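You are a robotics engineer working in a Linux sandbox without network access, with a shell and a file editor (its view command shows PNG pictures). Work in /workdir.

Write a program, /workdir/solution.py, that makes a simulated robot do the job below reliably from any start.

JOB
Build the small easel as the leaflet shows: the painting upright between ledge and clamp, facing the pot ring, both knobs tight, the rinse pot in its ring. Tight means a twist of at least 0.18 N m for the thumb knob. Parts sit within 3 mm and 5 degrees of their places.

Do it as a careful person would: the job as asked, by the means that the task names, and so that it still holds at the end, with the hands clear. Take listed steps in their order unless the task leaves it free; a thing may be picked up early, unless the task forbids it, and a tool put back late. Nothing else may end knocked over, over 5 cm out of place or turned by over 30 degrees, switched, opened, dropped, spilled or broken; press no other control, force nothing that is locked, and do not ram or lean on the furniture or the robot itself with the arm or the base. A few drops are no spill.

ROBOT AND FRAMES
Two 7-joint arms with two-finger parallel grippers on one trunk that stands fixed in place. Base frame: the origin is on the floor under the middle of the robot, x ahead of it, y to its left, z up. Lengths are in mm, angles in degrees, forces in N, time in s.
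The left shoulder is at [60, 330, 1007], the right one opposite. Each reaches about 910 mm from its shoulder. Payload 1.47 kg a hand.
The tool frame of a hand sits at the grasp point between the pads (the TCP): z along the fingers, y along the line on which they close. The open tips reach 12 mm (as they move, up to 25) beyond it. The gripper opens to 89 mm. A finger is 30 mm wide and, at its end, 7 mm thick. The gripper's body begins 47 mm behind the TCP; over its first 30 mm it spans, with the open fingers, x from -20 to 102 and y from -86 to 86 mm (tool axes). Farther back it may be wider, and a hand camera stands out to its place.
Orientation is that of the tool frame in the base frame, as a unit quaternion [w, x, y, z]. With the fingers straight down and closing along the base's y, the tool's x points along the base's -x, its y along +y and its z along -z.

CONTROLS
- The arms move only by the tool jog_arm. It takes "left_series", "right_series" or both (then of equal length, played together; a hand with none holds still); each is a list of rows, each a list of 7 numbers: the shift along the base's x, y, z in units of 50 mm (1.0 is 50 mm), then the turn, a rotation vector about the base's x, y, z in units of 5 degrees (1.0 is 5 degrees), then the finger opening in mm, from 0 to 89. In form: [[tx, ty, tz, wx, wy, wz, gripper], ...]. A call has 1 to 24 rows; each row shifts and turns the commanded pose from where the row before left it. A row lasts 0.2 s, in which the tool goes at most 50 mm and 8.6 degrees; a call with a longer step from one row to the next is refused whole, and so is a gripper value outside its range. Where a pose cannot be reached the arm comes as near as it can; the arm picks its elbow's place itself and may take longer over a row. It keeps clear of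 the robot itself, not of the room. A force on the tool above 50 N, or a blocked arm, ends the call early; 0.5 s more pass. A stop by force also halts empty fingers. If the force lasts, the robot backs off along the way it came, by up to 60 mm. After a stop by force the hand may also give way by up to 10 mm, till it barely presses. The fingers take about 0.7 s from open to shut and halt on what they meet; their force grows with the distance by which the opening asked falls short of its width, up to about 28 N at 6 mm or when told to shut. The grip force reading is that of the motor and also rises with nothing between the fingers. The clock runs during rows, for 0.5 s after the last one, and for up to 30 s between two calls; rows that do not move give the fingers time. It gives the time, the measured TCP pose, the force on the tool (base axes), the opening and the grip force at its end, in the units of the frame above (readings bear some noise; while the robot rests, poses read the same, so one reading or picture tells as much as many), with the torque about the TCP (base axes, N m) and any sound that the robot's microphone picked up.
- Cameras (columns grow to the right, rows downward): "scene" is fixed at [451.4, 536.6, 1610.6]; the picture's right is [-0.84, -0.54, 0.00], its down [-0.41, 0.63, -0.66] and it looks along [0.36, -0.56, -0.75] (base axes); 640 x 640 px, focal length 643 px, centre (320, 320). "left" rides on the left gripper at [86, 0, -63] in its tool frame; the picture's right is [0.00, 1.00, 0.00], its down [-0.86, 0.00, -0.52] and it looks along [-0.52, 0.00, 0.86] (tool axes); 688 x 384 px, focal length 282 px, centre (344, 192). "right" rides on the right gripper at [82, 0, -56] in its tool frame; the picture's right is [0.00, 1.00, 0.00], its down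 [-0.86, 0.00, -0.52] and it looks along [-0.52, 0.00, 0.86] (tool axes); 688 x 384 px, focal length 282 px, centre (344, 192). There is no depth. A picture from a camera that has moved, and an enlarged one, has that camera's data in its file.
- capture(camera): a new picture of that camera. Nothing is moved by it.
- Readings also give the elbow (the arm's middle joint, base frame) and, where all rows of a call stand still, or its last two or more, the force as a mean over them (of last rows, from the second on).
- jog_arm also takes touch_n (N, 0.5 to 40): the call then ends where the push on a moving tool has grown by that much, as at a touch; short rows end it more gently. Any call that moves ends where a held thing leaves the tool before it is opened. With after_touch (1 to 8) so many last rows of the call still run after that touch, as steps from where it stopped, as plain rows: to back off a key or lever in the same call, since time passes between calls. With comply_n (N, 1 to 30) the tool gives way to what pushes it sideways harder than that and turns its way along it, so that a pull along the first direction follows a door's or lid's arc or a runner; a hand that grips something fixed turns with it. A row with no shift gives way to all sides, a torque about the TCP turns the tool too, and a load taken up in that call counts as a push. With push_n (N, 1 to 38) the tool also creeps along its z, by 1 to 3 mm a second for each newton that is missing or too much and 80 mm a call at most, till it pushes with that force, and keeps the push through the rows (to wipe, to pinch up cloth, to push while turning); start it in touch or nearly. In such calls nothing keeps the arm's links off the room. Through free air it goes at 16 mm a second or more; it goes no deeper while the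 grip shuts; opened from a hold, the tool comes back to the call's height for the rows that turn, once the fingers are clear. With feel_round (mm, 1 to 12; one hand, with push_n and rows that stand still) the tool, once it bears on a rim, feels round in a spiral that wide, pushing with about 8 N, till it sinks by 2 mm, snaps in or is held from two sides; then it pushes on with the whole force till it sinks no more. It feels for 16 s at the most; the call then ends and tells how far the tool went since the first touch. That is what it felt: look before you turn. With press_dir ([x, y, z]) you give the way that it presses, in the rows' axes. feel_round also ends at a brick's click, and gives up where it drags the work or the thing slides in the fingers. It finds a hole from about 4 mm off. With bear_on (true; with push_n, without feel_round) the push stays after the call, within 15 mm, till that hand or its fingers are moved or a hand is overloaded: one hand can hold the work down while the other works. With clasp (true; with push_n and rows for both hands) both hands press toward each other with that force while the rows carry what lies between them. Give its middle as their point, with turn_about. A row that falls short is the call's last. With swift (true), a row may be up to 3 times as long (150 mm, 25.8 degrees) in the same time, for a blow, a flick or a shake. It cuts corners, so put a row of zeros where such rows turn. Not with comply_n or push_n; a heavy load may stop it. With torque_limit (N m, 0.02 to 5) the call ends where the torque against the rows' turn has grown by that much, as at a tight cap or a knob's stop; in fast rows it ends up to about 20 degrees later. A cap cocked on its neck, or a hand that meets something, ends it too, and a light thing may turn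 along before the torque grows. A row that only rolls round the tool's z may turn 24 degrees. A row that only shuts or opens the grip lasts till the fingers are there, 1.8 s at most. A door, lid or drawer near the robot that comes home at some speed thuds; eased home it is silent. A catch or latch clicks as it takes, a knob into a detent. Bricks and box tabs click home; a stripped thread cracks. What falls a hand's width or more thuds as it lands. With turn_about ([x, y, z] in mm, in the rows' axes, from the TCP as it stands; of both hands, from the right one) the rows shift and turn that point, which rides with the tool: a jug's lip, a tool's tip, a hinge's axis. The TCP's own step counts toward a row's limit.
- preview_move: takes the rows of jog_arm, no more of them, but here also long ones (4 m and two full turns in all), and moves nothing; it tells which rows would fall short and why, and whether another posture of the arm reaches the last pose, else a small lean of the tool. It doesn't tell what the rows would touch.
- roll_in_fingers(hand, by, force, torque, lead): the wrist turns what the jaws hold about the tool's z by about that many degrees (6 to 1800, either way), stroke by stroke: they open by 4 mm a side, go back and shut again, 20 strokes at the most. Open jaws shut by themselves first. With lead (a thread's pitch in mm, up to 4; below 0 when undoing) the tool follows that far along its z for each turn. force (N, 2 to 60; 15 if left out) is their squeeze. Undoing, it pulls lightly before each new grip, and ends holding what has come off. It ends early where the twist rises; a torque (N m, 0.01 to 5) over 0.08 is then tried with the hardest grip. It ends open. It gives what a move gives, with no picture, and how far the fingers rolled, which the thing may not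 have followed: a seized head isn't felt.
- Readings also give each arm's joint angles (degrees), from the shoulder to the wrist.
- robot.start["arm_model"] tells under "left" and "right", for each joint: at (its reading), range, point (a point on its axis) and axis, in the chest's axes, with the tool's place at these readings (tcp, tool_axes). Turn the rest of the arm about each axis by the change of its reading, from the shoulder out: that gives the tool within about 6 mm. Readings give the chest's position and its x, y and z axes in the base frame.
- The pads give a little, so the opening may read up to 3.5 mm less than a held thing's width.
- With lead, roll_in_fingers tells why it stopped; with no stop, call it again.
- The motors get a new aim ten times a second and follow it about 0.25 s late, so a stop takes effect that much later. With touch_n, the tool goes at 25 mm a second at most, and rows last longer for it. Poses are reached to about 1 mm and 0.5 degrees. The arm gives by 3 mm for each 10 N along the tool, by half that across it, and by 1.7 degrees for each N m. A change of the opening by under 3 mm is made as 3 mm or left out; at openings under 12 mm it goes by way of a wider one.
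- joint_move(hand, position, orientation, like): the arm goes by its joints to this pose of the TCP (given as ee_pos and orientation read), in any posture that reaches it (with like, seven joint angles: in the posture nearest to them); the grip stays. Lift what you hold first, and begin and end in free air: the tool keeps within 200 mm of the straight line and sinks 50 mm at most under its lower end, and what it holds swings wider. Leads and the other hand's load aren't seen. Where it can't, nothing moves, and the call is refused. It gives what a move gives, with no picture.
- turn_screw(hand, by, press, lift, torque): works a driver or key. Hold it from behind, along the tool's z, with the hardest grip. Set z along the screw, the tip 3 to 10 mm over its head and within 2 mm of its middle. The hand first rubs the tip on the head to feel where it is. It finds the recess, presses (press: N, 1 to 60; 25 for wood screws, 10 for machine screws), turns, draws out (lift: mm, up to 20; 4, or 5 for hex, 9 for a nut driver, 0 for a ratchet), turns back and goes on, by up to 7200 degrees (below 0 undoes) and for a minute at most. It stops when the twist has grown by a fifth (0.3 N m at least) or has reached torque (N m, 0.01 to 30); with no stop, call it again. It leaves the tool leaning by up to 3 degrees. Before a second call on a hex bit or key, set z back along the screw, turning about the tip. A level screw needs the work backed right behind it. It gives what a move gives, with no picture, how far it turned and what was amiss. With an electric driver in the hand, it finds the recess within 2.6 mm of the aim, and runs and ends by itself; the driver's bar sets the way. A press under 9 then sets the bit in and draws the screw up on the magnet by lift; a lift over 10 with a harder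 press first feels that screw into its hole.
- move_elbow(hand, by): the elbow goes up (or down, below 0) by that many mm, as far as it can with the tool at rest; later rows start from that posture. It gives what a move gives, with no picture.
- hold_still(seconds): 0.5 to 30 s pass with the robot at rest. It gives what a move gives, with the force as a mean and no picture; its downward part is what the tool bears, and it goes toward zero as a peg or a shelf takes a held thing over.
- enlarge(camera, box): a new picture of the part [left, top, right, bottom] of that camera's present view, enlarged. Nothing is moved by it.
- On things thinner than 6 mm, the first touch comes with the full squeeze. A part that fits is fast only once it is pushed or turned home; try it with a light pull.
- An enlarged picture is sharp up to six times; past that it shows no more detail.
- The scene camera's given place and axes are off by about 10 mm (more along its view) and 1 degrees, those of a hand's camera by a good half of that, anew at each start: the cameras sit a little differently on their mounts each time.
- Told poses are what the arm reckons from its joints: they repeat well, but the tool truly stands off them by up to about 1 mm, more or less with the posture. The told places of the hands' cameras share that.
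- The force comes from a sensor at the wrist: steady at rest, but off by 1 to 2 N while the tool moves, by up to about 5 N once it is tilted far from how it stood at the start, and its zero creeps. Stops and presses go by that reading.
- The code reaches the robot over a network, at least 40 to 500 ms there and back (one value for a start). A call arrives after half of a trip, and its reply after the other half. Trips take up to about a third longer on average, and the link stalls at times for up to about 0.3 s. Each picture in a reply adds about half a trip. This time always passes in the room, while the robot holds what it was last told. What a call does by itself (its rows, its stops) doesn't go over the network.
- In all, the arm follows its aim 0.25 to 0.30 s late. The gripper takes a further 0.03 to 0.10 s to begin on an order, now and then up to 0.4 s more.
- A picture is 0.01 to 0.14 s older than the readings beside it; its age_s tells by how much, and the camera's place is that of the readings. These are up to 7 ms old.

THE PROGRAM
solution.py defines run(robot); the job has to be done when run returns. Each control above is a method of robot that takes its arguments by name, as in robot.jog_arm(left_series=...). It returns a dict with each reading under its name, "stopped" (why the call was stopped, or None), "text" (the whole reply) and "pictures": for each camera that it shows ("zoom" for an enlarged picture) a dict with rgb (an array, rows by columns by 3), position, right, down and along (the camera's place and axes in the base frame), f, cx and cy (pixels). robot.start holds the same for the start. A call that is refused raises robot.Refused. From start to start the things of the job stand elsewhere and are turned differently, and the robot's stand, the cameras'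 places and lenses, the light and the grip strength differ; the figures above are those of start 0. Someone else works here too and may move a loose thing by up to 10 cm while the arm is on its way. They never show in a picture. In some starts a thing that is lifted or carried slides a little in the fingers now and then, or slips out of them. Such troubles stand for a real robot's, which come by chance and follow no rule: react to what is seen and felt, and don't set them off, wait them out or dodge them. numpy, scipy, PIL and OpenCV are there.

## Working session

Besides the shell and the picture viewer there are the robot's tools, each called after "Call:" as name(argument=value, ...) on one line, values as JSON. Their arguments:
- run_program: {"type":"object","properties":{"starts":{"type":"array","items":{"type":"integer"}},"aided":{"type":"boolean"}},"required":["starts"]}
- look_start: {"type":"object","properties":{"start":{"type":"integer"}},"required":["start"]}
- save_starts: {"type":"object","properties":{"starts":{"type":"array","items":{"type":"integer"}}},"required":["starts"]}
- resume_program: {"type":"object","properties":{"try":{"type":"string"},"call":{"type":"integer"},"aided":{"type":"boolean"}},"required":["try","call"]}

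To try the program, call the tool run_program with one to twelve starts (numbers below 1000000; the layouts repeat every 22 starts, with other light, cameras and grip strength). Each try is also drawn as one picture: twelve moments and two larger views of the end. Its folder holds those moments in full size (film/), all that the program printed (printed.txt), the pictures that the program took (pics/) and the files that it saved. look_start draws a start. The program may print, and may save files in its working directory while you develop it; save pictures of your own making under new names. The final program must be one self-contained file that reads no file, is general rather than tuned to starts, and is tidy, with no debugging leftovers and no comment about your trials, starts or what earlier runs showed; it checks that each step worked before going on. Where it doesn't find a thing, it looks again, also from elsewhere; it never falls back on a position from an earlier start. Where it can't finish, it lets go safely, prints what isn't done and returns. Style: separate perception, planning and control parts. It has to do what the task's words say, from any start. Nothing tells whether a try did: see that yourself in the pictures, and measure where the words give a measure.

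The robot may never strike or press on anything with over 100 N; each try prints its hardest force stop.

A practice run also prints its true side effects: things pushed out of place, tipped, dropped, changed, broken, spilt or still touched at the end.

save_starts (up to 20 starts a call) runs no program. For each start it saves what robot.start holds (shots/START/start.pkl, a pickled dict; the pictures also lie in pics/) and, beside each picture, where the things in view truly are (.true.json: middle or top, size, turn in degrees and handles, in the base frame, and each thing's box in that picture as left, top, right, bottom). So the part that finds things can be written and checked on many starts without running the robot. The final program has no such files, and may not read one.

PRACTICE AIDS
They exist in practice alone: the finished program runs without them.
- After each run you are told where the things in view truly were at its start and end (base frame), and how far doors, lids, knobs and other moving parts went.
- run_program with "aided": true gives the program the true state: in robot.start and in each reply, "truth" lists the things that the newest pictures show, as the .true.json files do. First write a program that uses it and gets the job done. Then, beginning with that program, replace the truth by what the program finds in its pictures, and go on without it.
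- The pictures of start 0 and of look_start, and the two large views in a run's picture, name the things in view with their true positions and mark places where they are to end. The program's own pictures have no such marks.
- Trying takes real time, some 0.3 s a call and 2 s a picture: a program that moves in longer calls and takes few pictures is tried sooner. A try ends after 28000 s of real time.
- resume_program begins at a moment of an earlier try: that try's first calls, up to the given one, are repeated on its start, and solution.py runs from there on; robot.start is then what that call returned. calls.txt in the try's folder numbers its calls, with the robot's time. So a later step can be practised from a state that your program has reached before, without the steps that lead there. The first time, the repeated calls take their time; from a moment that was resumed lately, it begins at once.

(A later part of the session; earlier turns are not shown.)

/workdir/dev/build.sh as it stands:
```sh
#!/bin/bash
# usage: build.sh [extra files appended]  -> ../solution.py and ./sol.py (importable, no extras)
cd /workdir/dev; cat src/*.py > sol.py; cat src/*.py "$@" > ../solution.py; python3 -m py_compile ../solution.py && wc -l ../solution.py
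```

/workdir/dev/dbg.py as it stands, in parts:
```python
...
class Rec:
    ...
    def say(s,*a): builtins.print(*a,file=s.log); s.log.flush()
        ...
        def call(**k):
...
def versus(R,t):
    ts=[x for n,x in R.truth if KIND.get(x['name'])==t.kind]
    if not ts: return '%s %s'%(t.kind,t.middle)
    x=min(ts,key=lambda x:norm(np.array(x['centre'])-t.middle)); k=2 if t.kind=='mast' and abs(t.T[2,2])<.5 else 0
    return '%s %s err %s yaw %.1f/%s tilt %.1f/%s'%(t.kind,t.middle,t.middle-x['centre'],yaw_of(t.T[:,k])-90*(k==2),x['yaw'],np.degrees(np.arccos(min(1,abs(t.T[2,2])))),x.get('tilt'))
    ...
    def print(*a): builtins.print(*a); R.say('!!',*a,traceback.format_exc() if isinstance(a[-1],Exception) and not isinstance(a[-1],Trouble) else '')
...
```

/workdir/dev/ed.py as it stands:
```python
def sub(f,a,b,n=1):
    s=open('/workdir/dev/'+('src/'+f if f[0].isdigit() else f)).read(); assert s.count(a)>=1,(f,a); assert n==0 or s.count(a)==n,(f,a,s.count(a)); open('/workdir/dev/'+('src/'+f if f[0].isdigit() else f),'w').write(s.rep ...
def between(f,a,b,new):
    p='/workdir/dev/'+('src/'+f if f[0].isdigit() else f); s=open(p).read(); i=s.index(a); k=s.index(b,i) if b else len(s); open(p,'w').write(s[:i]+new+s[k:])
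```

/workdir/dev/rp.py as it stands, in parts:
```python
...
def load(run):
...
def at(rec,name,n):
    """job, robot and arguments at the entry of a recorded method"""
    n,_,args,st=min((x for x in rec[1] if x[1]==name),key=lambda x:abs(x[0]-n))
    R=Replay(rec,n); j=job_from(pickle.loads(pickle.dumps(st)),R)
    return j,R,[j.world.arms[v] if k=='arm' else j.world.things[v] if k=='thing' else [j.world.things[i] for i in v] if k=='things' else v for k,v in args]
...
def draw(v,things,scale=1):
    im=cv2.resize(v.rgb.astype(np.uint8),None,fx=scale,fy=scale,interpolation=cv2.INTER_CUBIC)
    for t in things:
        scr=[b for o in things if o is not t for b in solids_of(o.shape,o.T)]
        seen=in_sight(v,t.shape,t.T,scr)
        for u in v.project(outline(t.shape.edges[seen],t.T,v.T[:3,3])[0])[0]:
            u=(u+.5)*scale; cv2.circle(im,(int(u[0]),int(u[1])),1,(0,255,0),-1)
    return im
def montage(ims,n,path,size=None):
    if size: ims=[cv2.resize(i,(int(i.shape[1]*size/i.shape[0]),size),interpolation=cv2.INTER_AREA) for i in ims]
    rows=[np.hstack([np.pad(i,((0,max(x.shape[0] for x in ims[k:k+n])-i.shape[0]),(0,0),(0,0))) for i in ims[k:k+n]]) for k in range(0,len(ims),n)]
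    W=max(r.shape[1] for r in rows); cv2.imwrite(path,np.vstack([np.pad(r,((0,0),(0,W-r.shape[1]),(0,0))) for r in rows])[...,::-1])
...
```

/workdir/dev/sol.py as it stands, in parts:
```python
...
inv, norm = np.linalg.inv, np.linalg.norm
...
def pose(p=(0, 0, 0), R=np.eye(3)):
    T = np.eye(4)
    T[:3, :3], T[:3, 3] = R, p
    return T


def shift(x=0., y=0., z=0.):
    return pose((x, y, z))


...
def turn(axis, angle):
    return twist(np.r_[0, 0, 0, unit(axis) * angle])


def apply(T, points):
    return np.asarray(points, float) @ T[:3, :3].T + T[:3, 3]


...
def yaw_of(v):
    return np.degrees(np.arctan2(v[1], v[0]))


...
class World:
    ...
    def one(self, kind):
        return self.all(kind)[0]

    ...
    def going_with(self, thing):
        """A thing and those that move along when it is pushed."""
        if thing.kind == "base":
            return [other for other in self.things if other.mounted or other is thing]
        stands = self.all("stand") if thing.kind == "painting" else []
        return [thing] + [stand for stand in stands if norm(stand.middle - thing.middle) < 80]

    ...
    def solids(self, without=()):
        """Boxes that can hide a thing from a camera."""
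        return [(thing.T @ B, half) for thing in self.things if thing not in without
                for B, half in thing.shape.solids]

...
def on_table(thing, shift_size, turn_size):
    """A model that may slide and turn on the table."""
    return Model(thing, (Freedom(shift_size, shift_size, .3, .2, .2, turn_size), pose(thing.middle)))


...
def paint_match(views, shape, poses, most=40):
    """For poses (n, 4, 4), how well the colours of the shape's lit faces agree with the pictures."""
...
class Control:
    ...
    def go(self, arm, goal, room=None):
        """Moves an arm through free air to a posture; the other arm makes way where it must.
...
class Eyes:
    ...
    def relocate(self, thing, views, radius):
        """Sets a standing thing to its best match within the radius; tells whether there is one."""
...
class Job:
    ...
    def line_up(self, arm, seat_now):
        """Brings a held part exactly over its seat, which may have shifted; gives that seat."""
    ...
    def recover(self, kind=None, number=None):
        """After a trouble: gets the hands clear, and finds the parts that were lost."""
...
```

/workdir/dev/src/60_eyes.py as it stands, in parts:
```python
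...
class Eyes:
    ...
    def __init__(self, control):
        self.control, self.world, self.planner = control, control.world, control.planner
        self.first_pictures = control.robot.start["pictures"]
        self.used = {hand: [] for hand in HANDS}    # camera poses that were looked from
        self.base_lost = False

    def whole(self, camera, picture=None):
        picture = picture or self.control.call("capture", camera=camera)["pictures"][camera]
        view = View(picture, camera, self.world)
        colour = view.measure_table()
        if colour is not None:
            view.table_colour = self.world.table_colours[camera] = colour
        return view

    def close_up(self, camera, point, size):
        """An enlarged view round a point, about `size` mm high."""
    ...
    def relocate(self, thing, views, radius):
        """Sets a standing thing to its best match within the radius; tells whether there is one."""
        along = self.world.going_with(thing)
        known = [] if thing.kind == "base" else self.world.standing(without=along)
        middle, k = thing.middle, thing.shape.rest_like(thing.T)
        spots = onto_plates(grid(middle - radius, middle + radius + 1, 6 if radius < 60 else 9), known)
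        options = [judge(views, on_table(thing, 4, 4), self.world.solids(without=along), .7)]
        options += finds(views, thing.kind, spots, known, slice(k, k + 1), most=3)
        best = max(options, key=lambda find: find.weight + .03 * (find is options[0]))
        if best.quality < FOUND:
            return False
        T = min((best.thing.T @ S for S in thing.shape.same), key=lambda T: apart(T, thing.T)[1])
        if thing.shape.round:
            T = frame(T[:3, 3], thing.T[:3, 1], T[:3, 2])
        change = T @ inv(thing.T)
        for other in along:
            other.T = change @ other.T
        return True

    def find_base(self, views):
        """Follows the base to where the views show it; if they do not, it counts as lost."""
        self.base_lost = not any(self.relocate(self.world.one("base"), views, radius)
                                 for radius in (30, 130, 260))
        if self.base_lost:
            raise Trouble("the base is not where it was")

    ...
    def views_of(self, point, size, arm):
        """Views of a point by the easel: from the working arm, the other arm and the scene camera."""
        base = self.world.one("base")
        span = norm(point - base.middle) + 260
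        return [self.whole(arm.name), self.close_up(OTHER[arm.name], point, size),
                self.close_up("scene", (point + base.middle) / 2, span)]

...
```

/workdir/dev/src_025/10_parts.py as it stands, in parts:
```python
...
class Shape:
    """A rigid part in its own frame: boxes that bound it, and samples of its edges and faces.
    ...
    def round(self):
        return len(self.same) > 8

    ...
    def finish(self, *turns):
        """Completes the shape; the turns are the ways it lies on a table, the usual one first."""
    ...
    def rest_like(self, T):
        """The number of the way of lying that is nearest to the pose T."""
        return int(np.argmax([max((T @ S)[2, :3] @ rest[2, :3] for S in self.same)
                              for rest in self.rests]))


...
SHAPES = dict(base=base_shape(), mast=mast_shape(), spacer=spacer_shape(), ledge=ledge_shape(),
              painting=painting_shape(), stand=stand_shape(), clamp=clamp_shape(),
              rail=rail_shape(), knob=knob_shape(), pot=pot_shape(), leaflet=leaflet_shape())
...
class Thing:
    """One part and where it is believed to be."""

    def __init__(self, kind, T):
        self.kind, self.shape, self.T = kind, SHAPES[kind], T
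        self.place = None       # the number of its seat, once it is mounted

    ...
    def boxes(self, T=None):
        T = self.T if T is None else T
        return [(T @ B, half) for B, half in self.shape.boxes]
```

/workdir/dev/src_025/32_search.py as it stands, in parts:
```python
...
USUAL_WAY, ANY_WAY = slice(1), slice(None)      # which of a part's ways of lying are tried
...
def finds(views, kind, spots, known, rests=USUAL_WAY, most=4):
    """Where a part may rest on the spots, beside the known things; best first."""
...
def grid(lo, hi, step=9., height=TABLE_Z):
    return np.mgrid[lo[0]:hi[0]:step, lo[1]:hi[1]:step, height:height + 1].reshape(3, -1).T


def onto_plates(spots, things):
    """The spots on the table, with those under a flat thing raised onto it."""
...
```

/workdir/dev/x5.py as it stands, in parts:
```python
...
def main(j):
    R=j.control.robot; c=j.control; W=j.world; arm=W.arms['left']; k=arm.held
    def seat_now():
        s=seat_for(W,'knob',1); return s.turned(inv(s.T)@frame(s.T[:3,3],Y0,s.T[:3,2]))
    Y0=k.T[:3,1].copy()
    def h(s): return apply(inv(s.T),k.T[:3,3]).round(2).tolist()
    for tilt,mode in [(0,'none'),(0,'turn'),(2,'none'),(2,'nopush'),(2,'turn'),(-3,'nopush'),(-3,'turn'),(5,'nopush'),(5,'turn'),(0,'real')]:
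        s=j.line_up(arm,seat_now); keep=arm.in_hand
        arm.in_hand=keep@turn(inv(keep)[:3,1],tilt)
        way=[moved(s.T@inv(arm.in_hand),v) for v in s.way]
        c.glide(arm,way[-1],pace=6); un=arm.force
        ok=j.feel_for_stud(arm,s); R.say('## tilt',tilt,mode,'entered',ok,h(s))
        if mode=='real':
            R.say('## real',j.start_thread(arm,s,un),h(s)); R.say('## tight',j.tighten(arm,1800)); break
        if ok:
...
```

Call:
resume_program(try="025_start50", call=371, aided=true)

```text
start 50: the program ran to its end; ended at 781 s after 3 calls; force stops 0; side effects: mast knob2 is still touched; picture: runs/026_start50/film.png
truly, at the start (base frame, mm): easel base middle [662.0, -101.0, 769.0], turned -87.0 degrees; easel mast middle [728.0, 61.0, 748.0], turned -94.0 degrees; spacer block middle [629.0, 219.0, 753.0], turned -124.0 degrees; easel mast middle [656.0, -252.0, 748.0], turned -90.0 degrees; spacer block middle [542.0, 308.0, 753.0], turned -114.0 degrees; canvas ledge middle [749.0, 140.0, 750.0], turned -8.0 degrees; balloon painting middle [809.0, -478.0, 813.0], turned -69.0 degrees; canvas clamp middle [616.0, -357.0, 750.0], turned 8.0 degrees; head rail middle [624.0, -476.0, 747.0], turned 21.0 degrees; rinse pot middle [731.0, 279.0, 765.0], turned -74.0 degrees; thumb knob middle [562.0, 117.0, 749.0], turned -118.0 degrees; thumb knob middle [769.0, 214.0, 749.0], turned -87.0 degrees
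truly, at the end (base frame, mm): easel base middle [599.0, -88.0, 769.0], turned 22.0 degrees; easel mast middle [533.0, -69.0, 889.0], turned 21.0 degrees; spacer block middle [641.0, -44.0, 807.0], turned -69.0 degrees; easel mast middle [635.0, -29.0, 889.0], turned 21.0 degrees; spacer block middle [538.0, -84.0, 807.0], turned -158.0 degrees; canvas ledge middle [591.0, -66.0, 832.0], turned 22.0 degrees; balloon painting middle [590.0, -65.0, 901.0], turned 21.0 degrees; canvas clamp middle [582.0, -42.0, 966.0], turned 21.0 degrees; head rail middle [577.0, -28.0, 1002.0], turned 21.0 degrees; rinse pot middle [731.0, 279.0, 765.0], turned -74.0 degrees; thumb knob middle [626.0, -6.0, 1017.0], turned -118.0 degrees; thumb knob middle [526.0, -51.0, 1048.0], turned -133.0 degrees
~~~~~~~~~~~~~~~~~~~^^^^^^^^^^^^^^^^^^^^^^^^^^^^^^^^^^^^^
  File "solution.py", line 2625, in g
    r=f(*a,**k)
  File "solution.py", line 2109, in before_placing
    fits.append(self.fit_easel(views, [model]))
                ~~~~~~~~~~~~~~^^^^^^^^^^^^^^^^
  File "solution.py", line 2085, in fit_easel
    self.find_base(views)
    ~~~~~~~~~~~~~~^^^^^^^
  File "solution.py", line 2010, in find_base
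    raise Trouble("the base is not where it was")
<run_path>.Trouble: the base is not where it was
```

```bash
cd /workdir/dev; cat ../runs/026_start50/log.txt | cut -c1-200 | head -20; ls ../runs/026_start50/pics | tail; python3 -c "
from rp import *
n,st=pickle.load(open('st.pkl','rb'))
for k,T,p in st['things']: print(k,T[:3,3],yaw_of(T[:,0]),p)
import glob
a=sorted(glob.glob('/workdir/runs/026_start50/pics/*.png'))[-3:]
rec=load('025_start50')
montage([cv2.imread(p)[...,::-1] for p in a]+[cv2.imread(p)[...,::-1] for (k,c),p in rec[2].items() if k in (372,373,374)],3,'/tmp/a.png',384)
"
```

```text
  372 capture left
  373 enlarge right
  374 enlarge scene
Traceback (most recent call last):
  File "solution.py", line 2652, in run
    try: (OPT.get('main') or Job.run)(j)
         ~~~~~~~~~~~~~~~~~~~~~~~~~~~~^^^
  File "solution.py", line 2664, in main
    s=j.line_up(arm,seat_now); keep=arm.in_hand
  File "solution.py", line 2255, in line_up
    self.eyes.before_placing(arm, entry_of(arm.held, seat_now()))
    ~~~~~~~~~~~~~~~~~~~~~~~~^^^^^^^^^^^^^^^^^^^^^^^^^^^^^^^^^^^^^
  File "solution.py", line 2625, in g
    r=f(*a,**k)
  File "solution.py", line 2109, in before_placing
    fits.append(self.fit_easel(views, [model]))
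                ~~~~~~~~~~~~~~^^^^^^^^^^^^^^^^
  File "solution.py", line 2085, in fit_easel
    self.find_base(views)
    ~~~~~~~~~~~~~~^^^^^^^
418_left.json
418_left.png
419_zoom.json
419_zoom.png
420_zoom.json
420_zoom.png
base [605.  -94.5 740.4] 24.98414530036506 0
leaflet [1007.1   84.9  741.3] -90.28189327487759 None
clamp [581.3 -44.1 955.3] 25.0919098378073 0
ledge [592.8 -68.6 820. ] 24.98474412448334 0
painting [599.5 -81.3 837.2] 25.45999628912601 0
stand [ 809.5 -475.7  740. ] -68.63546988711887 None
mast [647.7 -56.  761.2] 24.710381137278976 0
pot [731.3 280.1 740.4] 0.94491590152642 None
rail [577.8 -37.3 995.6] 25.181859828738837 0
mast [ 547.9 -102.1  761.1] 24.920487366434045 1
spacer [645.  -50.2 794.6] 24.984482089227097 0
knob [ 524.3  -53.2 1036.5] -65.06804238704038 None
knob [ 627.   -11.3 1009.3] 25.236383583563086 0
spacer [545.1 -96.2 794.5] 24.98441182236145 1
```

View /tmp/a.png

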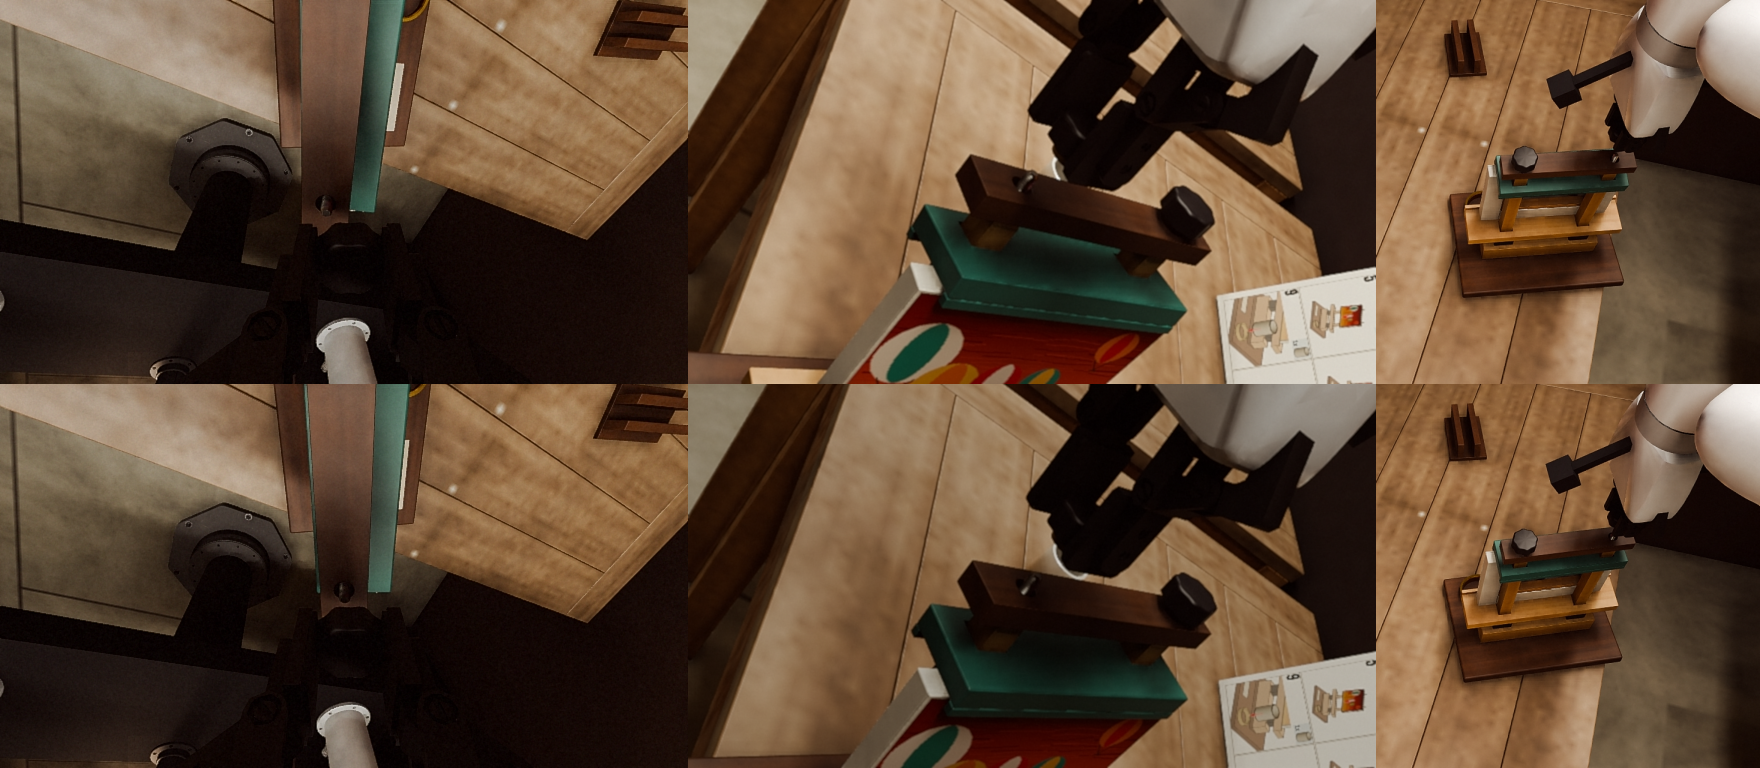

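```bash
cd /workdir/dev; python3 - <<'EOF'
from ed import *
sub('x5.py',"    for tilt,mode in","""    q0=arm.q.copy(); q1=W.arms['right'].q.copy()
    try: j.line_up(arm,seat_now)
    except Trouble as e:
        R.say('!!',e); j.recover('knob',1); R.say('## base',versus(R,W.one('base'))); c.go(W.arms['right'],q1); c.go(arm,q0)
    for tilt,mode in""")
EOF
./build.sh dbg.py x5.py
```

```text
2692 ../solution.py
```

Call:
resume_program(try="025_start50", call=371, aided=true)

```text
start 50: the program ran to its end; ended at 797 s after 10 calls; force stops 0; side effects: mast knob2 is still touched; picture: runs/027_start50/film.png
truly, at the start (base frame, mm): easel base middle [662.0, -101.0, 769.0], turned -87.0 degrees; easel mast middle [728.0, 61.0, 748.0], turned -94.0 degrees; spacer block middle [629.0, 219.0, 753.0], turned -124.0 degrees; easel mast middle [656.0, -252.0, 748.0], turned -90.0 degrees; spacer block middle [542.0, 308.0, 753.0], turned -114.0 degrees; canvas ledge middle [749.0, 140.0, 750.0], turned -8.0 degrees; balloon painting middle [809.0, -478.0, 813.0], turned -69.0 degrees; canvas clamp middle [616.0, -357.0, 750.0], turned 8.0 degrees; head rail middle [624.0, -476.0, 747.0], turned 21.0 degrees; rinse pot middle [731.0, 279.0, 765.0], turned -74.0 degrees; thumb knob middle [562.0, 117.0, 749.0], turned -118.0 degrees; thumb knob middle [769.0, 214.0, 749.0], turned -87.0 degrees
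truly, at the end (base frame, mm): easel base middle [599.0, -88.0, 769.0], turned 22.0 degrees; easel mast middle [533.0, -69.0, 889.0], turned 21.0 degrees; spacer block middle [641.0, -44.0, 807.0], turned -69.0 degrees; easel mast middle [635.0, -29.0, 889.0], turned 21.0 degrees; spacer block middle [538.0, -84.0, 807.0], turned -158.0 degrees; canvas ledge middle [591.0, -66.0, 832.0], turned 22.0 degrees; balloon painting middle [590.0, -65.0, 901.0], turned 21.0 degrees; canvas clamp middle [582.0, -42.0, 966.0], turned 21.0 degrees; head rail middle [577.0, -28.0, 1002.0], turned 21.0 degrees; rinse pot middle [731.0, 279.0, 765.0], turned -74.0 degrees; thumb knob middle [626.0, -6.0, 1017.0], turned -118.0 degrees; thumb knob middle [480.0, -125.0, 924.0], turned -92.0 degrees; canvas stand middle [809.0, -478.0, 760.0], turned -69.0 degrees
ersus(R,W.one('base'))); c.go(W.arms['right'],q1); c.go(arm,q0)
                   ~~~~~~~~~^^^^^^^^^^
  File "solution.py", line 2625, in g
    r=f(*a,**k)
  File "solution.py", line 2494, in recover
    self.eyes.find_base(self.eyes.look_about(self.world.one("base").middle))
    ~~~~~~~~~~~~~~~~~~~^^^^^^^^^^^^^^^^^^^^^^^^^^^^^^^^^^^^^^^^^^^^^^^^^^^^^
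  File "solution.py", line 2010, in find_base
    raise Trouble("the base is not where it was")
<run_path>.Trouble: the base is not where it was
```

```bash
cd /workdir; grep -E "^(##|!!|==|END|  REF)" runs/027_start50/log.txt | cut -c1-220
```

```text
!! the base is not where it was
== recover knob 1 call 374 t=0
END t=796 cpu 12 mem 338
```

```bash
cd /workdir/dev; sed -n 60,231p src/32_search.py
```

```text
        kept.append(order[k])
        left &= norm(marks - marks[k], axis=1) > distance
    return kept


def climb(score, poses, axes, pivot, sizes, slack, tries):
    """Improves each of the poses by ever smaller chance steps; gives them with their scores."""
    chance = np.random.default_rng(1)
    for share in (1, .65, .4, .25, .15):
        near = jittered(poses, axes, pivot, np.multiply(sizes, share), tries, chance)
        scores = score(near, max(slack * share, .8)).reshape(len(poses), tries)
        poses = near[scores.argmax(1) + tries * np.arange(len(poses))]
    return poses, scores.max(1)


def candidates(views, shape, rest, spots, boxes, most):
    """The likeliest poses, best first, of a shape that rests on a spot and beside the boxes."""
    period = 360 / (sum(S[2, 2] > 0 for S in shape.same) if abs(rest[2, 2]) > .99 else 1)
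    step = np.clip(900 / shape.radius, 7.5, 22.5)
    upward = shape.edges[(shape.edges[:, 6:9] + shape.edges[:, 9:12]) @ rest[2, :3] > -1.5]

    def score(poses, slack, n=90):
        edges = edge_match(views, [some(upward, n)] * len(views), poses, slack)
        return edges * (.15 + paint_match(views, shape, poses, n // 3))

    kept, scores = [], []
    for yaw in np.arange(0, period - 1, step):
        poses = moved(turn(Z, yaw) @ rest, spots)
        poses = poses[np.argsort(-paint_match(views, shape, poses, 9))[:max(len(spots) // 5, 300)]]
        room = box_distances(carried(poses, some(shape.balls, 7))[..., :3], boxes).min((1, 2))
        kept.append(poses[room > -2])
        scores.append(score(kept[-1], 7, 44) if len(kept[-1]) else [])
    poses, scores = np.concatenate(kept), np.concatenate(scores)
    if not len(poses):
        return poses
    poses = poses[best_apart(poses, scores, shape.middle, 10 * most, 14)]
    poses, scores = climb(score, poses, np.eye(3), shape.middle, (5, 5, 0, 0, 0, step / 2), 5, 14)
    return poses[best_apart(poses, scores, shape.middle, most, 12)]


Find = namedtuple("Find", "weight quality share thing")
USUAL_WAY, ANY_WAY = slice(1), slice(None)      # which of a part's ways of lying are tried
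FOUND = .45     # the least quality, of 1, of a part that counts as seen


def judge(views, model, screens, trust=.3):
    """Fits a model and tells how well it then agrees with the views, and how much they show of it.

    `trust` is what its edges count for where its colours are wrong, as they are in a shadow.
    """
    fit(views, [model], screens, (3, 2, 1.2))
    paint = paint_match(views, model.shape, model.T[None])[0]
    quality = model.support * min(1, trust + .85 * paint) * model.seen / (model.seen + 8)
    share = model.seen / len(model.shape.edges)
    return Find((quality - .3) * share, quality, share, Thing(model.thing.kind, model.T))


def finds(views, kind, spots, known, rests=USUAL_WAY, most=4):
    """Where a part may rest on the spots, beside the known things; best first."""
    shape, found = SHAPES[kind], []
    boxes = [box((0, 0, 0), (1, 1, 1))] + [b for thing in known for b in thing.boxes()]
    screens = [b for thing in known for b in solids_of(thing.shape, thing.T)]
    for k, rest in list(enumerate(shape.rests))[rests]:
        level = spots + Z * STAND_FOOT * (kind == "painting" and k == 0)
        for T in candidates(views, shape, rest, level, boxes, most):
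            find = judge(views, on_table(Thing(kind, T), 4, 4), screens)
            if not any(overlap(find.thing, other) for other in known):
                found.append(find._replace(weight=find.weight - .04 * bool(k) * find.share))
    return sorted(found, key=lambda find: -find.weight)


def grid(lo, hi, step=9., height=TABLE_Z):
    return np.mgrid[lo[0]:hi[0]:step, lo[1]:hi[1]:step, height:height + 1].reshape(3, -1).T


def onto_plates(spots, things):
    """The spots on the table, with those under a flat thing raised onto it."""
    spots = spots.copy()
    for B, half in (thing.boxes()[0] for thing in things if thing.kind in ("base", "ledge", "clamp")):
        top = B[2, 3] + np.abs(B[2, :3]) @ half
        if top < TABLE_Z + 25:
            spots[box_distances(spots + Z * 10, [(B, half)])[:, 0] < 0, 2] = top
    return spots


def overlap(a, b):
    """Whether two things would take up the same room."""
    return min(clearance(carried(a.T, a.shape.balls), b.boxes()),
               clearance(carried(b.T, b.shape.balls), a.boxes())) < -4


def search(views, kinds, spots, known, rests=USUAL_WAY):
    """Finds parts of these kinds (a kind is named once for each) that lie beside the known things."""
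    wanted, found = list(kinds), []
    while wanted:
        best = [find for kind in dict.fromkeys(wanted)
                for find in finds(views, kind, spots, known + found, rests)[:1]
                if find.quality > FOUND and find.share > .8]
        if not best:
            break
        for find in sorted(best, key=lambda find: -find.weight):
            if not any(overlap(find.thing, other) for other in found):
                wanted.remove(find.thing.kind)
                found.append(find.thing)
    return found


def find_table_edge(views):
    """How far ahead the table begins, where that is farthest."""
    x, y = np.mgrid[380:620:3., -400:201:20.]
    points = np.stack([x, y, np.full(x.shape, TABLE_Z)], -1)
    total, count = np.zeros(x.shape), np.full(x.shape, .1)
    for view in views:
        pixels = view.project(points)[0]
        seen = view.is_free(pixels)
        total += view.read(view.paint_maps(), list(PAINTS).index("table"), pixels) * seen
        count += seen
    wood = (total / count).mean(1)
    return x[8 + np.argmax([wood[k:k + 8].mean() - wood[k - 8:k].mean() for k in range(8, len(x) - 8)]), 0]


def wobble(view):
    """Lets a view stand a little off its told pose, as a hand's pose does."""
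    size = .1 if view.camera == "scene" else 1
    return Freedom(*[.6 * size] * 3, *[.06 * size] * 3), view.first


def fit_lenses(world, views, models, reaches, offsets=None):
    """Fits the models together with how each camera sits on its mount.

    `offsets` are first guesses of how far off each view is, as moves in the base frame.
    """
    lenses = {camera: Freedom(10, 10, 20, 1.2, 1.2, 1.2) for camera in world.lens_errors}
    for view, offset in zip(views, offsets or [np.eye(4)] * len(views)):
        view.first = view.told @ world.lens_errors[view.camera]
        view.links = [(lenses[view.camera], view.first), wobble(view)]
        view.links[1][0].x = step_between(np.eye(4), inv(view.first) @ offset @ view.first)
    fit(views, models, reaches=reaches)
    for camera, lens in lenses.items():
        world.lens_errors[camera] = world.lens_errors[camera] @ twist(lens.x)
    for hand, arm in world.arms.items():
        arm.lens_error = world.lens_errors[hand]
    for view in views:
        view.first, view.links = view.T, []
    for model in models:
        model.thing.T = model.T


def base_in(view):
    """The base as one view alone shows it, or None."""
    base = finds([view], "base", grid((540, -330), (900, 160), 12), [], most=2)[0].thing
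    model = Model(base, (Freedom(20, 20, 20, 2, 2, 2), pose(base.middle)))
    fit([view], [model], reaches=(8, 6, 4, 3, 2, 1.5, 1))
    return Thing("base", model.T) if model.support > .62 and model.seen > 120 else None


def calibrate(world, views):
    """Finds the base, and from it how the cameras sit; None if the views do not agree on it."""
    found = [(view, base_in(view)) for view in views]
    found = [(view, base) for view, base in found if base]
    if any(sum(view.camera == hand for view, _ in found) < 2 for hand in HANDS):
        return None
    middles = np.array([base.middle for _, base in found])
    typical = found[norm(middles - np.median(middles, 0), axis=1).argmin()][1].T
    base = Thing("base", flat(typical))
    found = [(view, own) for view, own in found if apart(own.T, base.T)[1] < 8]
    model = on_table(base, 20, 4)
    fit_lenses(world, [view for view, _ in found], [model], (1.5, 1.5, 1, 1),
               [base.T @ inv(own.T) for _, own in found])
    for view in views:
        view.first = view.told @ world.lens_errors[view.camera]
    return base if model.support > .6 else None
```

```bash
cd /workdir/dev; cat src/30_perception.py; cat ../runs/027_start50/log.txt | cut -c1-160 | head -20
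```

```text
# ======================================================================================
# Perception: part models are matched to the edges and colours in the pictures
# ======================================================================================
class Freedom:
    """An unknown small shift and turn, with the size that each of its six parts may have."""

    def __init__(self, *sizes):
        self.sizes, self.x = np.maximum(sizes, 1e-3), np.zeros(6)


class Posed:
    """A pose that rides on freedoms; each acts in the axes of the frame given with it."""

    def __init__(self, T, *links):
        self.first, self.links = T, list(links)

    @property
    def T(self):
        T = self.first
        for freedom, F in self.links:
            T = F @ twist(freedom.x) @ inv(F) @ T
        return T


class Model(Posed):
    """A thing whose pose is being fitted."""

    def __init__(self, thing, *links):
        super().__init__(thing.T, *links)
        self.thing, self.shape = thing, thing.shape


def on_table(thing, shift_size, turn_size):
    """A model that may slide and turn on the table."""
    return Model(thing, (Freedom(shift_size, shift_size, .3, .2, .2, turn_size), pose(thing.middle)))


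def camera_pose(picture):
    u, _, vt = np.linalg.svd(np.array([picture["right"], picture["down"], picture["along"]]).T)
    return pose(picture["position"], u @ vt)


class View(Posed):
    """A picture, its camera's pose, and what of the robot was in the way."""

    def __init__(self, picture, camera, world):
        self.camera, self.told = camera, camera_pose(picture)
        super().__init__(self.told @ world.lens_errors[camera])
        self.rgb = np.asarray(picture["rgb"], np.float32)
        self.size = np.array(self.rgb.shape[1::-1])
        self.f, self.centre = picture["f"], np.array([picture["cx"], picture["cy"]]) - .5
        self.image = cv2.GaussianBlur(np.sqrt(self.rgb + 8), (0, 0), .8)
        self.boxes, self.balls = world.robot_screens(camera)
        self.table_colour = world.table_colours.get(camera)
        self.depth = max(self.told[2, 3] - TABLE_Z, 200)    # of what is looked at
        self.maps = {}

    def project(self, points):
        """Pixels of points in the base frame, and their depths."""
        T = self.T
        local = (points - T[:3, 3]) @ T[:3, :3]
        depth = np.maximum(local[..., 2], 1.)
        return local[..., :2] / depth[..., None] * self.f + self.centre, depth

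    def shows(self, points, border=3):
        pixels, depth = self.project(points)
        return (depth > 20) & ((pixels > border) & (pixels < self.size - 1 - border)).all(-1)

    def read(self, maps, layer, pixels):
        u, v = np.moveaxis(np.clip(pixels + .5, 0, self.size - 1).astype(int), -1, 0)
        return maps[layer, v, u]

    def measure_table(self):
        """The table's colour in this picture, or None if it shows too little of it."""
        points = np.mgrid[500:900:8, -550:450:8, TABLE_Z:TABLE_Z + 1].reshape(3, -1).T
        points = points[self.shows(points)]
        points = points[~hidden(points, self.T[:3, 3], self.boxes, self.balls)]
        if len(points) < 900:
            return None
        colours = self.read(self.rgb[None], 0, self.project(points)[0])
        level = colours.sum(1)
        return np.median(colours[level > np.percentile(level, 25)], 0)

    def tints(self):
        ratio = np.log((cv2.GaussianBlur(self.rgb, (0, 0), 1.2) / self.table_colour) + .06) - .06
        return ratio @ np.array([[1 / 3, 1, 0], [1 / 3, -1, -1], [1 / 3, 0, 1]], np.float32)

    def paint_maps(self):
        """For each paint, how well each pixel goes with it."""
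        if "paint" not in self.maps:
            tints = self.tints()
            misfit = np.array([(((tints - mean) / spread) ** 2).sum(-1)
                               for mean, spread in PAINTS.values()], np.float32)
            likely = (1 + misfit / 6) ** -3
            likely /= likely[:-2].max(0) + .01      # linen and brass rule no other paint out
            self.maps["paint"] = np.minimum(likely, 1).astype(np.float16)
        return self.maps["paint"]

    def edge_maps(self, slack):
        """For eight directions, how strong (0 to 255) an edge lies within `slack` of each pixel."""
        if "edges" not in self.maps:
            gx, gy = (cv2.Sobel(self.image, cv2.CV_32F, k, 1 - k, scale=1 / 8) for k in (1, 0))
            xx, xy, yy = (gx * gx).sum(-1), (gx * gy).sum(-1), (gy * gy).sum(-1)
            strength = np.clip((np.sqrt(xx + yy) - .06) / .25, 0, 1)
            across = np.arctan2(2 * xy, xx - yy)
            self.maps["edges"] = [(255 * strength * np.maximum(0, -np.cos(across - k * np.pi / 4)) ** 2)
                                  .astype(np.uint8) for k in range(8)]
        slack = min((1, 2, 3, 5, 8, 13), key=lambda size: abs(size - slack))
        if slack not in self.maps:
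            disc = cv2.getStructuringElement(cv2.MORPH_ELLIPSE, (slack // 2 * 2 + 1,) * 2)
            self.maps[slack] = np.array([cv2.GaussianBlur(cv2.dilate(m, disc), (0, 0), slack / 2)
                                         for m in self.maps["edges"]])
        return self.maps[slack]

    def is_free(self, pixels):
        """Which pixels lie in the picture and are not taken up by the robot."""
        if "free" not in self.maps:
            v, u = np.mgrid[2:self.size[1]:4, 2:self.size[0]:4]
            rays = np.c_[(np.c_[u.ravel(), v.ravel()] - self.centre) / self.f, np.ones(u.size)]
            T = self.T
            far = T[:3, 3] + unit(rays) @ T[:3, :3].T * self.depth
            free = ~hidden(far, T[:3, 3], self.boxes, self.balls).reshape(u.shape)
            free = cv2.erode(free.astype(np.uint8), np.ones((3, 3), np.uint8))
            free = cv2.resize(free, tuple(self.size), interpolation=cv2.INTER_NEAREST) > 0
            self.maps["free"] = np.pad(free[2:-2, 2:-2], 2)[None]
        return self.read(self.maps["free"], 0, pixels)


def outline(edges, T, eye):
    """Edge samples for poses (..., 4, 4): their points and tangents, and which face the eye."""
    R = np.swapaxes(T[..., :3, :3], -1, -2)
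    to_eye = unit(((eye - T[..., None, :3, 3]) @ T[..., :3, :3]) - edges[:, :3])
    facing = np.maximum((edges[:, 6:9] * to_eye).sum(-1), (edges[:, 9:12] * to_eye).sum(-1)) > .12
    points = edges[:, :3] + edges[:, 12:] * unit(to_eye[..., (1, 0, 2)] * [-1, 1, 0])
    return points @ R + T[..., None, :3, 3], edges[:, 3:6] @ R, facing | (edges[:, 12] != 0)


def solids_of(shape, T):
    return [(T @ B, half) for B, half in shape.solids]


def in_sight(view, shape, T, screens):
    """Which edge samples of a shape at the pose T the view shows."""
    eye = view.T[:3, 3]
    points, _, seen = outline(shape.edges, T, eye)
    seen &= view.shows(points)
    seen[seen] = ~hidden(points[seen], eye, view.boxes + screens + solids_of(shape, T), view.balls)
    return seen


def find_edges(view, points, tangents, reach):
    """Looks across each sample for an edge within `reach` mm.

    Gives the direction looked in, how many pixels off the edge lies, and how clear it is.
    """
    pixels, depth = view.project(points)
    along = unit(view.project(points + tangents)[0] - pixels)
    across = along[:, ::-1] * [-1, 1]
    span = np.clip(reach * view.f / depth, 2, 40)[:, None]
    steps = np.arange(-int(span.max()) - 2, int(span.max()) + 2.1, .5)
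    profile = 0
    for k in (-2, 0, 2):
        at = pixels[:, None] + across[:, None] * steps[:, None] + k * along[:, None]
        profile += cv2.remap(view.image, at.astype(np.float32), None, cv2.INTER_LINEAR,
                             borderMode=cv2.BORDER_REPLICATE) / 3
    slope, steps = norm(profile[:, 2:] - profile[:, :-2], axis=2), steps[1:-1]
    inner = slope[:, 1:-1]
    peaks = (inner >= slope[:, :-2]) & (inner > slope[:, 2:]) & (np.abs(steps[1:-1]) <= span)
    merit = peaks * np.minimum(inner, 1.2) * np.exp(-.85 * (steps[1:-1] / span) ** 2)
    k, row = merit.argmax(1) + 1, np.arange(len(points))
    a, b, c = slope[row, k - 1], slope[row, k], slope[row, k + 1]
    off = steps[k] + np.clip(.25 * (a - c) / np.minimum(a - 2 * b + c, -1e-6), -.5, .5)
    return across, off, np.clip((b - .12) / .3, 0, 1) * (merit.max(1) > 0)


def fit(views, models, screens=(), reaches=(4, 2.5, 1.5, 1, .8)):
    """Adjusts the freedoms of views and models till the models' edges lie on the pictures' edges.

    Each model gets `seen`, the number of its samples in sight, and `support`, the share of them
    that have an edge; each freedom gets `doubt`, what is left of its sizes.
    """
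    freedoms = list({id(f): f for item in [*views, *models] for f, _ in item.links}.values())
    column = {id(f): slice(6 * k, 6 * k + 6) for k, f in enumerate(freedoms)}
    stiffness = np.concatenate([f.sizes for f in freedoms]) ** -2.
    for reach in reaches:
        poses, rows = [model.T for model in models], []
        for model, T in zip(models, poses):
            others = list(screens) + [b for m, P in zip(models, poses) if m is not model
                                      for b in solids_of(m.shape, P)]
            model.seen = model.support = 0
            for view in views:
                seen, C = in_sight(view, model.shape, T, others), view.T
                if not seen.any():
                    continue
                points, tangents, _ = outline(model.shape.edges[seen], T, C[:3, 3])
                across, off, clear = find_edges(view, points, tangents, reach)
                pixels, depth = view.project(points)
                pull = np.c_[across, -(across * (pixels - view.centre)).sum(1) / view.f] @ C[:3, :3].T
                scale = depth / view.f      # mm to a pixel
                J = np.zeros((len(points), len(stiffness)))
                for sign, links in ((1, model.links), (-1, view.links)):
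                    for freedom, F in links:
                        lever = np.radians(np.cross(points - F[:3, 3], pull))
                        J[:, column[id(freedom)]] += sign * np.c_[pull @ F[:3, :3], lever @ F[:3, :3]]
                noise = np.hypot(.25, .4 * scale)
                rows.append(np.c_[J, off * scale, clear, noise])
                model.seen += len(points)
                model.support += (clear * (np.abs(off * scale) < 2.2 * noise)).sum()
            model.support /= max(model.seen, 1)
        if not rows:
            rows = [np.ones((1, len(stiffness) + 3)) * np.r_[0 * stiffness, 0, 0, 1]]
        rows = np.concatenate(rows)
        J, (off, clear, noise) = rows[:, :-3], rows[:, -3:].T
        x, step = np.concatenate([f.x for f in freedoms]), np.zeros(len(stiffness))
        for _ in range(6):
            width = np.maximum(noise, reach / 4)
            weight = clear / (1 + ((off - J @ step) / width) ** 2) / (6 * noise ** 2)
            information = J.T @ (J * weight[:, None]) + np.diag(stiffness)
            step = np.linalg.solve(information, J.T @ (weight * off) - stiffness * x)
        doubt = np.sqrt(np.diag(np.linalg.inv(information)))
        for freedom in freedoms:
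            freedom.x = freedom.x + step[column[id(freedom)]]
            freedom.doubt = doubt[column[id(freedom)]]
  372 capture left
  373 enlarge right
  374 enlarge scene
!! the base is not where it was
== recover knob 1 call 374 t=0
  375 joint l [ 22.  -5. -13. 100. -27.  49.  78.] dq6 t=788 p [648.2, 305.3, 1203.5] F [1.3, -1.6, 2.0] g 27.3  
  376 joint l [ 54.  15.  13.  82. -60.  74. 148.] dq4 t=791 p [477.8, -148.4, 1178.5] F [1.4, -2.5, 2.5] g 27.3  
  377 joint l [ 54.  30.  13.  92. -60.  74. 148.] dq1 t=794 p [466.2, -132.1, 937.2] F [1.2, -1.6, 2.3] g 27.3  
  378 capture left
  379 joint r [ -5.  31.  -5.  86.  51.  84. -90.] dq2 t=796 p [642.1, -244.9, 956.5] F [-0.6, -0.1, -0.1] g 0.0  
  380 capture right
  381 enlarge scene
Traceback (most recent call last):
  File "solution.py", line 2664, in main
    try: j.line_up(arm,seat_now)
         ~~~~~~~~~^^^^^^^^^^^^^^
  File "solution.py", line 2255, in line_up
    self.eyes.before_placing(arm, entry_of(arm.held, seat_now()))
    ~~~~~~~~~~~~~~~~~~~~~~~~^^^^^^^^^^^^^^^^^^^^^^^^^^^^^^^^^^^^^
  File "solution.py", line 2625, in g
```

```bash
cd /workdir/dev; export OMP_NUM_THREADS=1 OPENBLAS_NUM_THREADS=1; cat > /tmp/e.py <<'EOF'
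from ed import *
sub('10_parts.py','''    def __init__(self, kind, T):
        self.kind, self.shape, self.T = kind, SHAPES[kind], T
''','''    def __init__(self, kind, T, shape=None):
        self.kind, self.shape, self.T = kind, shape or SHAPES[kind], T
''')
sub('10_parts.py','''        return [(T @ B, half) for B, half in self.shape.boxes]
''','''        return [(T @ B, half) for B, half in self.shape.boxes]


def as_one(thing, things):
    """A thing whose shape takes in all of the things."""
    s = Shape()
    for other in things:
        T, part = inv(thing.T) @ other.T, other.shape
        edges = part.edges[part.edges[:, 12] == 0]
        directions = (edges[:, 3:12].reshape(-1, 3) @ T[:3, :3].T).reshape(-1, 9)
        s.edges = np.vstack([s.edges, np.c_[apply(T, edges[:, :3]), directions, edges[:, 12]]])
        s.skin = np.vstack([s.skin, np.c_[apply(T, part.skin[:, :3]), part.skin[:, 3:6] @ T[:3, :3].T,
                                          part.skin[:, 6]]])
        s.boxes += other.boxes(T)
        s.solids += [(T @ B, half) for B, half in part.solids]
    return Thing(thing.kind, thing.T, s.finish())
''')
sub('32_search.py','''def finds(views, kind, spots, known, rests=USUAL_WAY, most=4):
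    """Where a part may rest on the spots, beside the known things; best first."""
    shape, found = SHAPES[kind], []
''','''def finds(views, kind, spots, known, rests=USUAL_WAY, most=4, shape=None):
    """Where a part may rest on the spots, beside the known things; best first."""
    shape, found = shape or SHAPES[kind], []
''')
sub('32_search.py','on_table(Thing(kind, T), 4, 4), screens)','on_table(Thing(kind, T, shape), 4, 4), screens)')
sub('60_eyes.py','''        middle, k = thing.middle, thing.shape.rest_like(thing.T)
        spots = onto_plates(grid(middle - radius, middle + radius + 1, 6 if radius < 60 else 9), known)
        options = [judge(views, on_table(thing, 4, 4), self.world.solids(without=along), .7)]
        options += finds(views, thing.kind, spots, known, slice(k, k + 1), most=3)
''','''        whole = as_one(thing, along) if thing.kind == "base" else thing
        middle, k = whole.middle, whole.shape.rest_like(thing.T)
        spots = onto_plates(grid(middle - radius, middle + radius + 1, 6 if radius < 60 else 9), known)
        options = [judge(views, on_table(whole, 4, 4), self.world.solids(without=along), .7)]
        options += finds(views, thing.kind, spots, known, slice(k, k + 1), 3, whole.shape)
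''')
EOF
PYTHONPATH=. python3 /tmp/e.py; ./build.sh dbg.py
cat > t37.py <<'EOF'
from rp import *
import itertools
rec=load('027_start50')
rng=np.random.default_rng(0)
for off in [(0,0,0),(15,-10,6),(40,30,-15),(-20,80,25)]:
  for which in (0,1):
    j,R,a=at(rec,'before_placing',371); e=j.eyes; W=j.world
    views=e.views_of(a[1],170,a[0])
    if which:
        views=[]
        for n in range(375,382):
            name,k,_=rec[0][n]
            if name=='capture': views.append(e.whole(k['camera']))
            elif name=='enlarge': views.append(e.close_up('scene',np.r_[600,-90,740],500))
            else: j.control.call(name)
    b=W.one('base'); D=shift(*off[:2])@pose(b.middle)@turn(Z,off[2])@inv(pose(b.middle))
    for t in W.going_with(b): t.T=D@t.T
    t0=time.time(); out=[]
    oj=judge
    def judge(*a):
        f=oj(*a); out.append('%.2f'%f.quality); return f
    try: e.find_base(views)
    except Trouble as x: print(x)
    judge=oj
    print(off,which,b.T[:3,3],yaw_of(b.T[:,0]).round(1),out,'%.1fs'%(time.time()-t0))
EOF
python3 t37.py
```

```text
2671 ../solution.py
the base is not where it was
(0, 0, 0) 0 [605.  -94.5 740.4] 25.0 [] 5.1s
the base is not where it was
(0, 0, 0) 1 [605.  -94.5 740.4] 25.0 [] 5.1s
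the base is not where it was
(15, -10, 6) 0 [ 620.  -104.5  740.4] 31.0 [] 4.9s
the base is not where it was
(15, -10, 6) 1 [ 620.  -104.5  740.4] 31.0 [] 5.3s
the base is not where it was
(40, 30, -15) 0 [644.9 -64.5 740.4] 10.0 [] 5.0s
the base is not where it was
(40, 30, -15) 1 [644.9 -64.5 740.4] 10.0 [] 5.2s
the base is not where it was
(-20, 80, 25) 0 [585.  -14.4 740.4] 50.0 [] 5.0s
the base is not where it was
(-20, 80, 25) 1 [585.  -14.4 740.4] 50.0 [] 5.0s
```

```bash
cd /workdir/dev; export OMP_NUM_THREADS=1 OPENBLAS_NUM_THREADS=1; cat > t38.py <<'EOF'
import rp
from rp import *
rec=load('027_start50')
j,R,a=at(rec,'before_placing',371); e=j.eyes; W=j.world
views=e.views_of(a[1],170,a[0]); v2=[]
for n in range(375,382):
    name,k,_=rec[0][n]
    if name=='capture': v2.append(e.whole(k['camera']))
    elif name=='enlarge': v2.append(e.close_up('scene',np.r_[600,-90,740],500))
    else: j.control.call(name)
b=W.one('base'); along=W.going_with(b); whole=as_one(b,along)
oj=rp.judge
def judge(views,m,*a):
    f=oj(views,m,*a); print('  ',m.T[:3,3],yaw_of(m.T[:,0]).round(1),'sup %.2f seen %d paint %.2f q %.2f'%(m.support,m.seen,paint_match(views,m.shape,m.T[None])[0],f.quality)); return f
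rp.judge=judge
for vs in (views,v2):
    print('search'); e.relocate(b,vs,30)
    print('true'); t=Thing('base',shift(599,-88,740)@turn(Z,22),whole.shape); judge(vs,on_table(t,4,4),[],.7)
montage([draw(v,[t]) for v in views+v2],3,'/tmp/a.png',384)
EOF
python3 t38.py
```

```text
search
   [604.4 -94.4 740.6] 26.1 sup 0.36 seen 1125 paint 0.42 q 0.35
   [597.4 -95.9 739.8] 20.2 sup 0.36 seen 1096 paint 0.40 q 0.23
   [604.7 -84.  740.4] 26.6 sup 0.33 seen 1144 paint 0.39 q 0.21
   [621.6 -79.4 739.8] 28.3 sup 0.30 seen 1136 paint 0.31 q 0.17
true
   [598.4 -88.3 740. ] 21.3 sup 0.71 seen 1146 paint 0.40 q 0.70
search
   [604.1 -95.3 740.2] 26.1 sup 0.31 seen 1258 paint 0.27 q 0.29
   [598.8 -88.1 740. ] 21.6 sup 0.75 seen 1284 paint 0.33 q 0.44
   [ 614.5 -102.9  740.1] 12.9 sup 0.22 seen 1239 paint 0.33 q 0.12
   [622.8 -87.  740. ] 24.6 sup 0.23 seen 1283 paint 0.25 q 0.12
true
   [598.8 -88.1 740. ] 21.6 sup 0.74 seen 1283 paint 0.33 q 0.73
```

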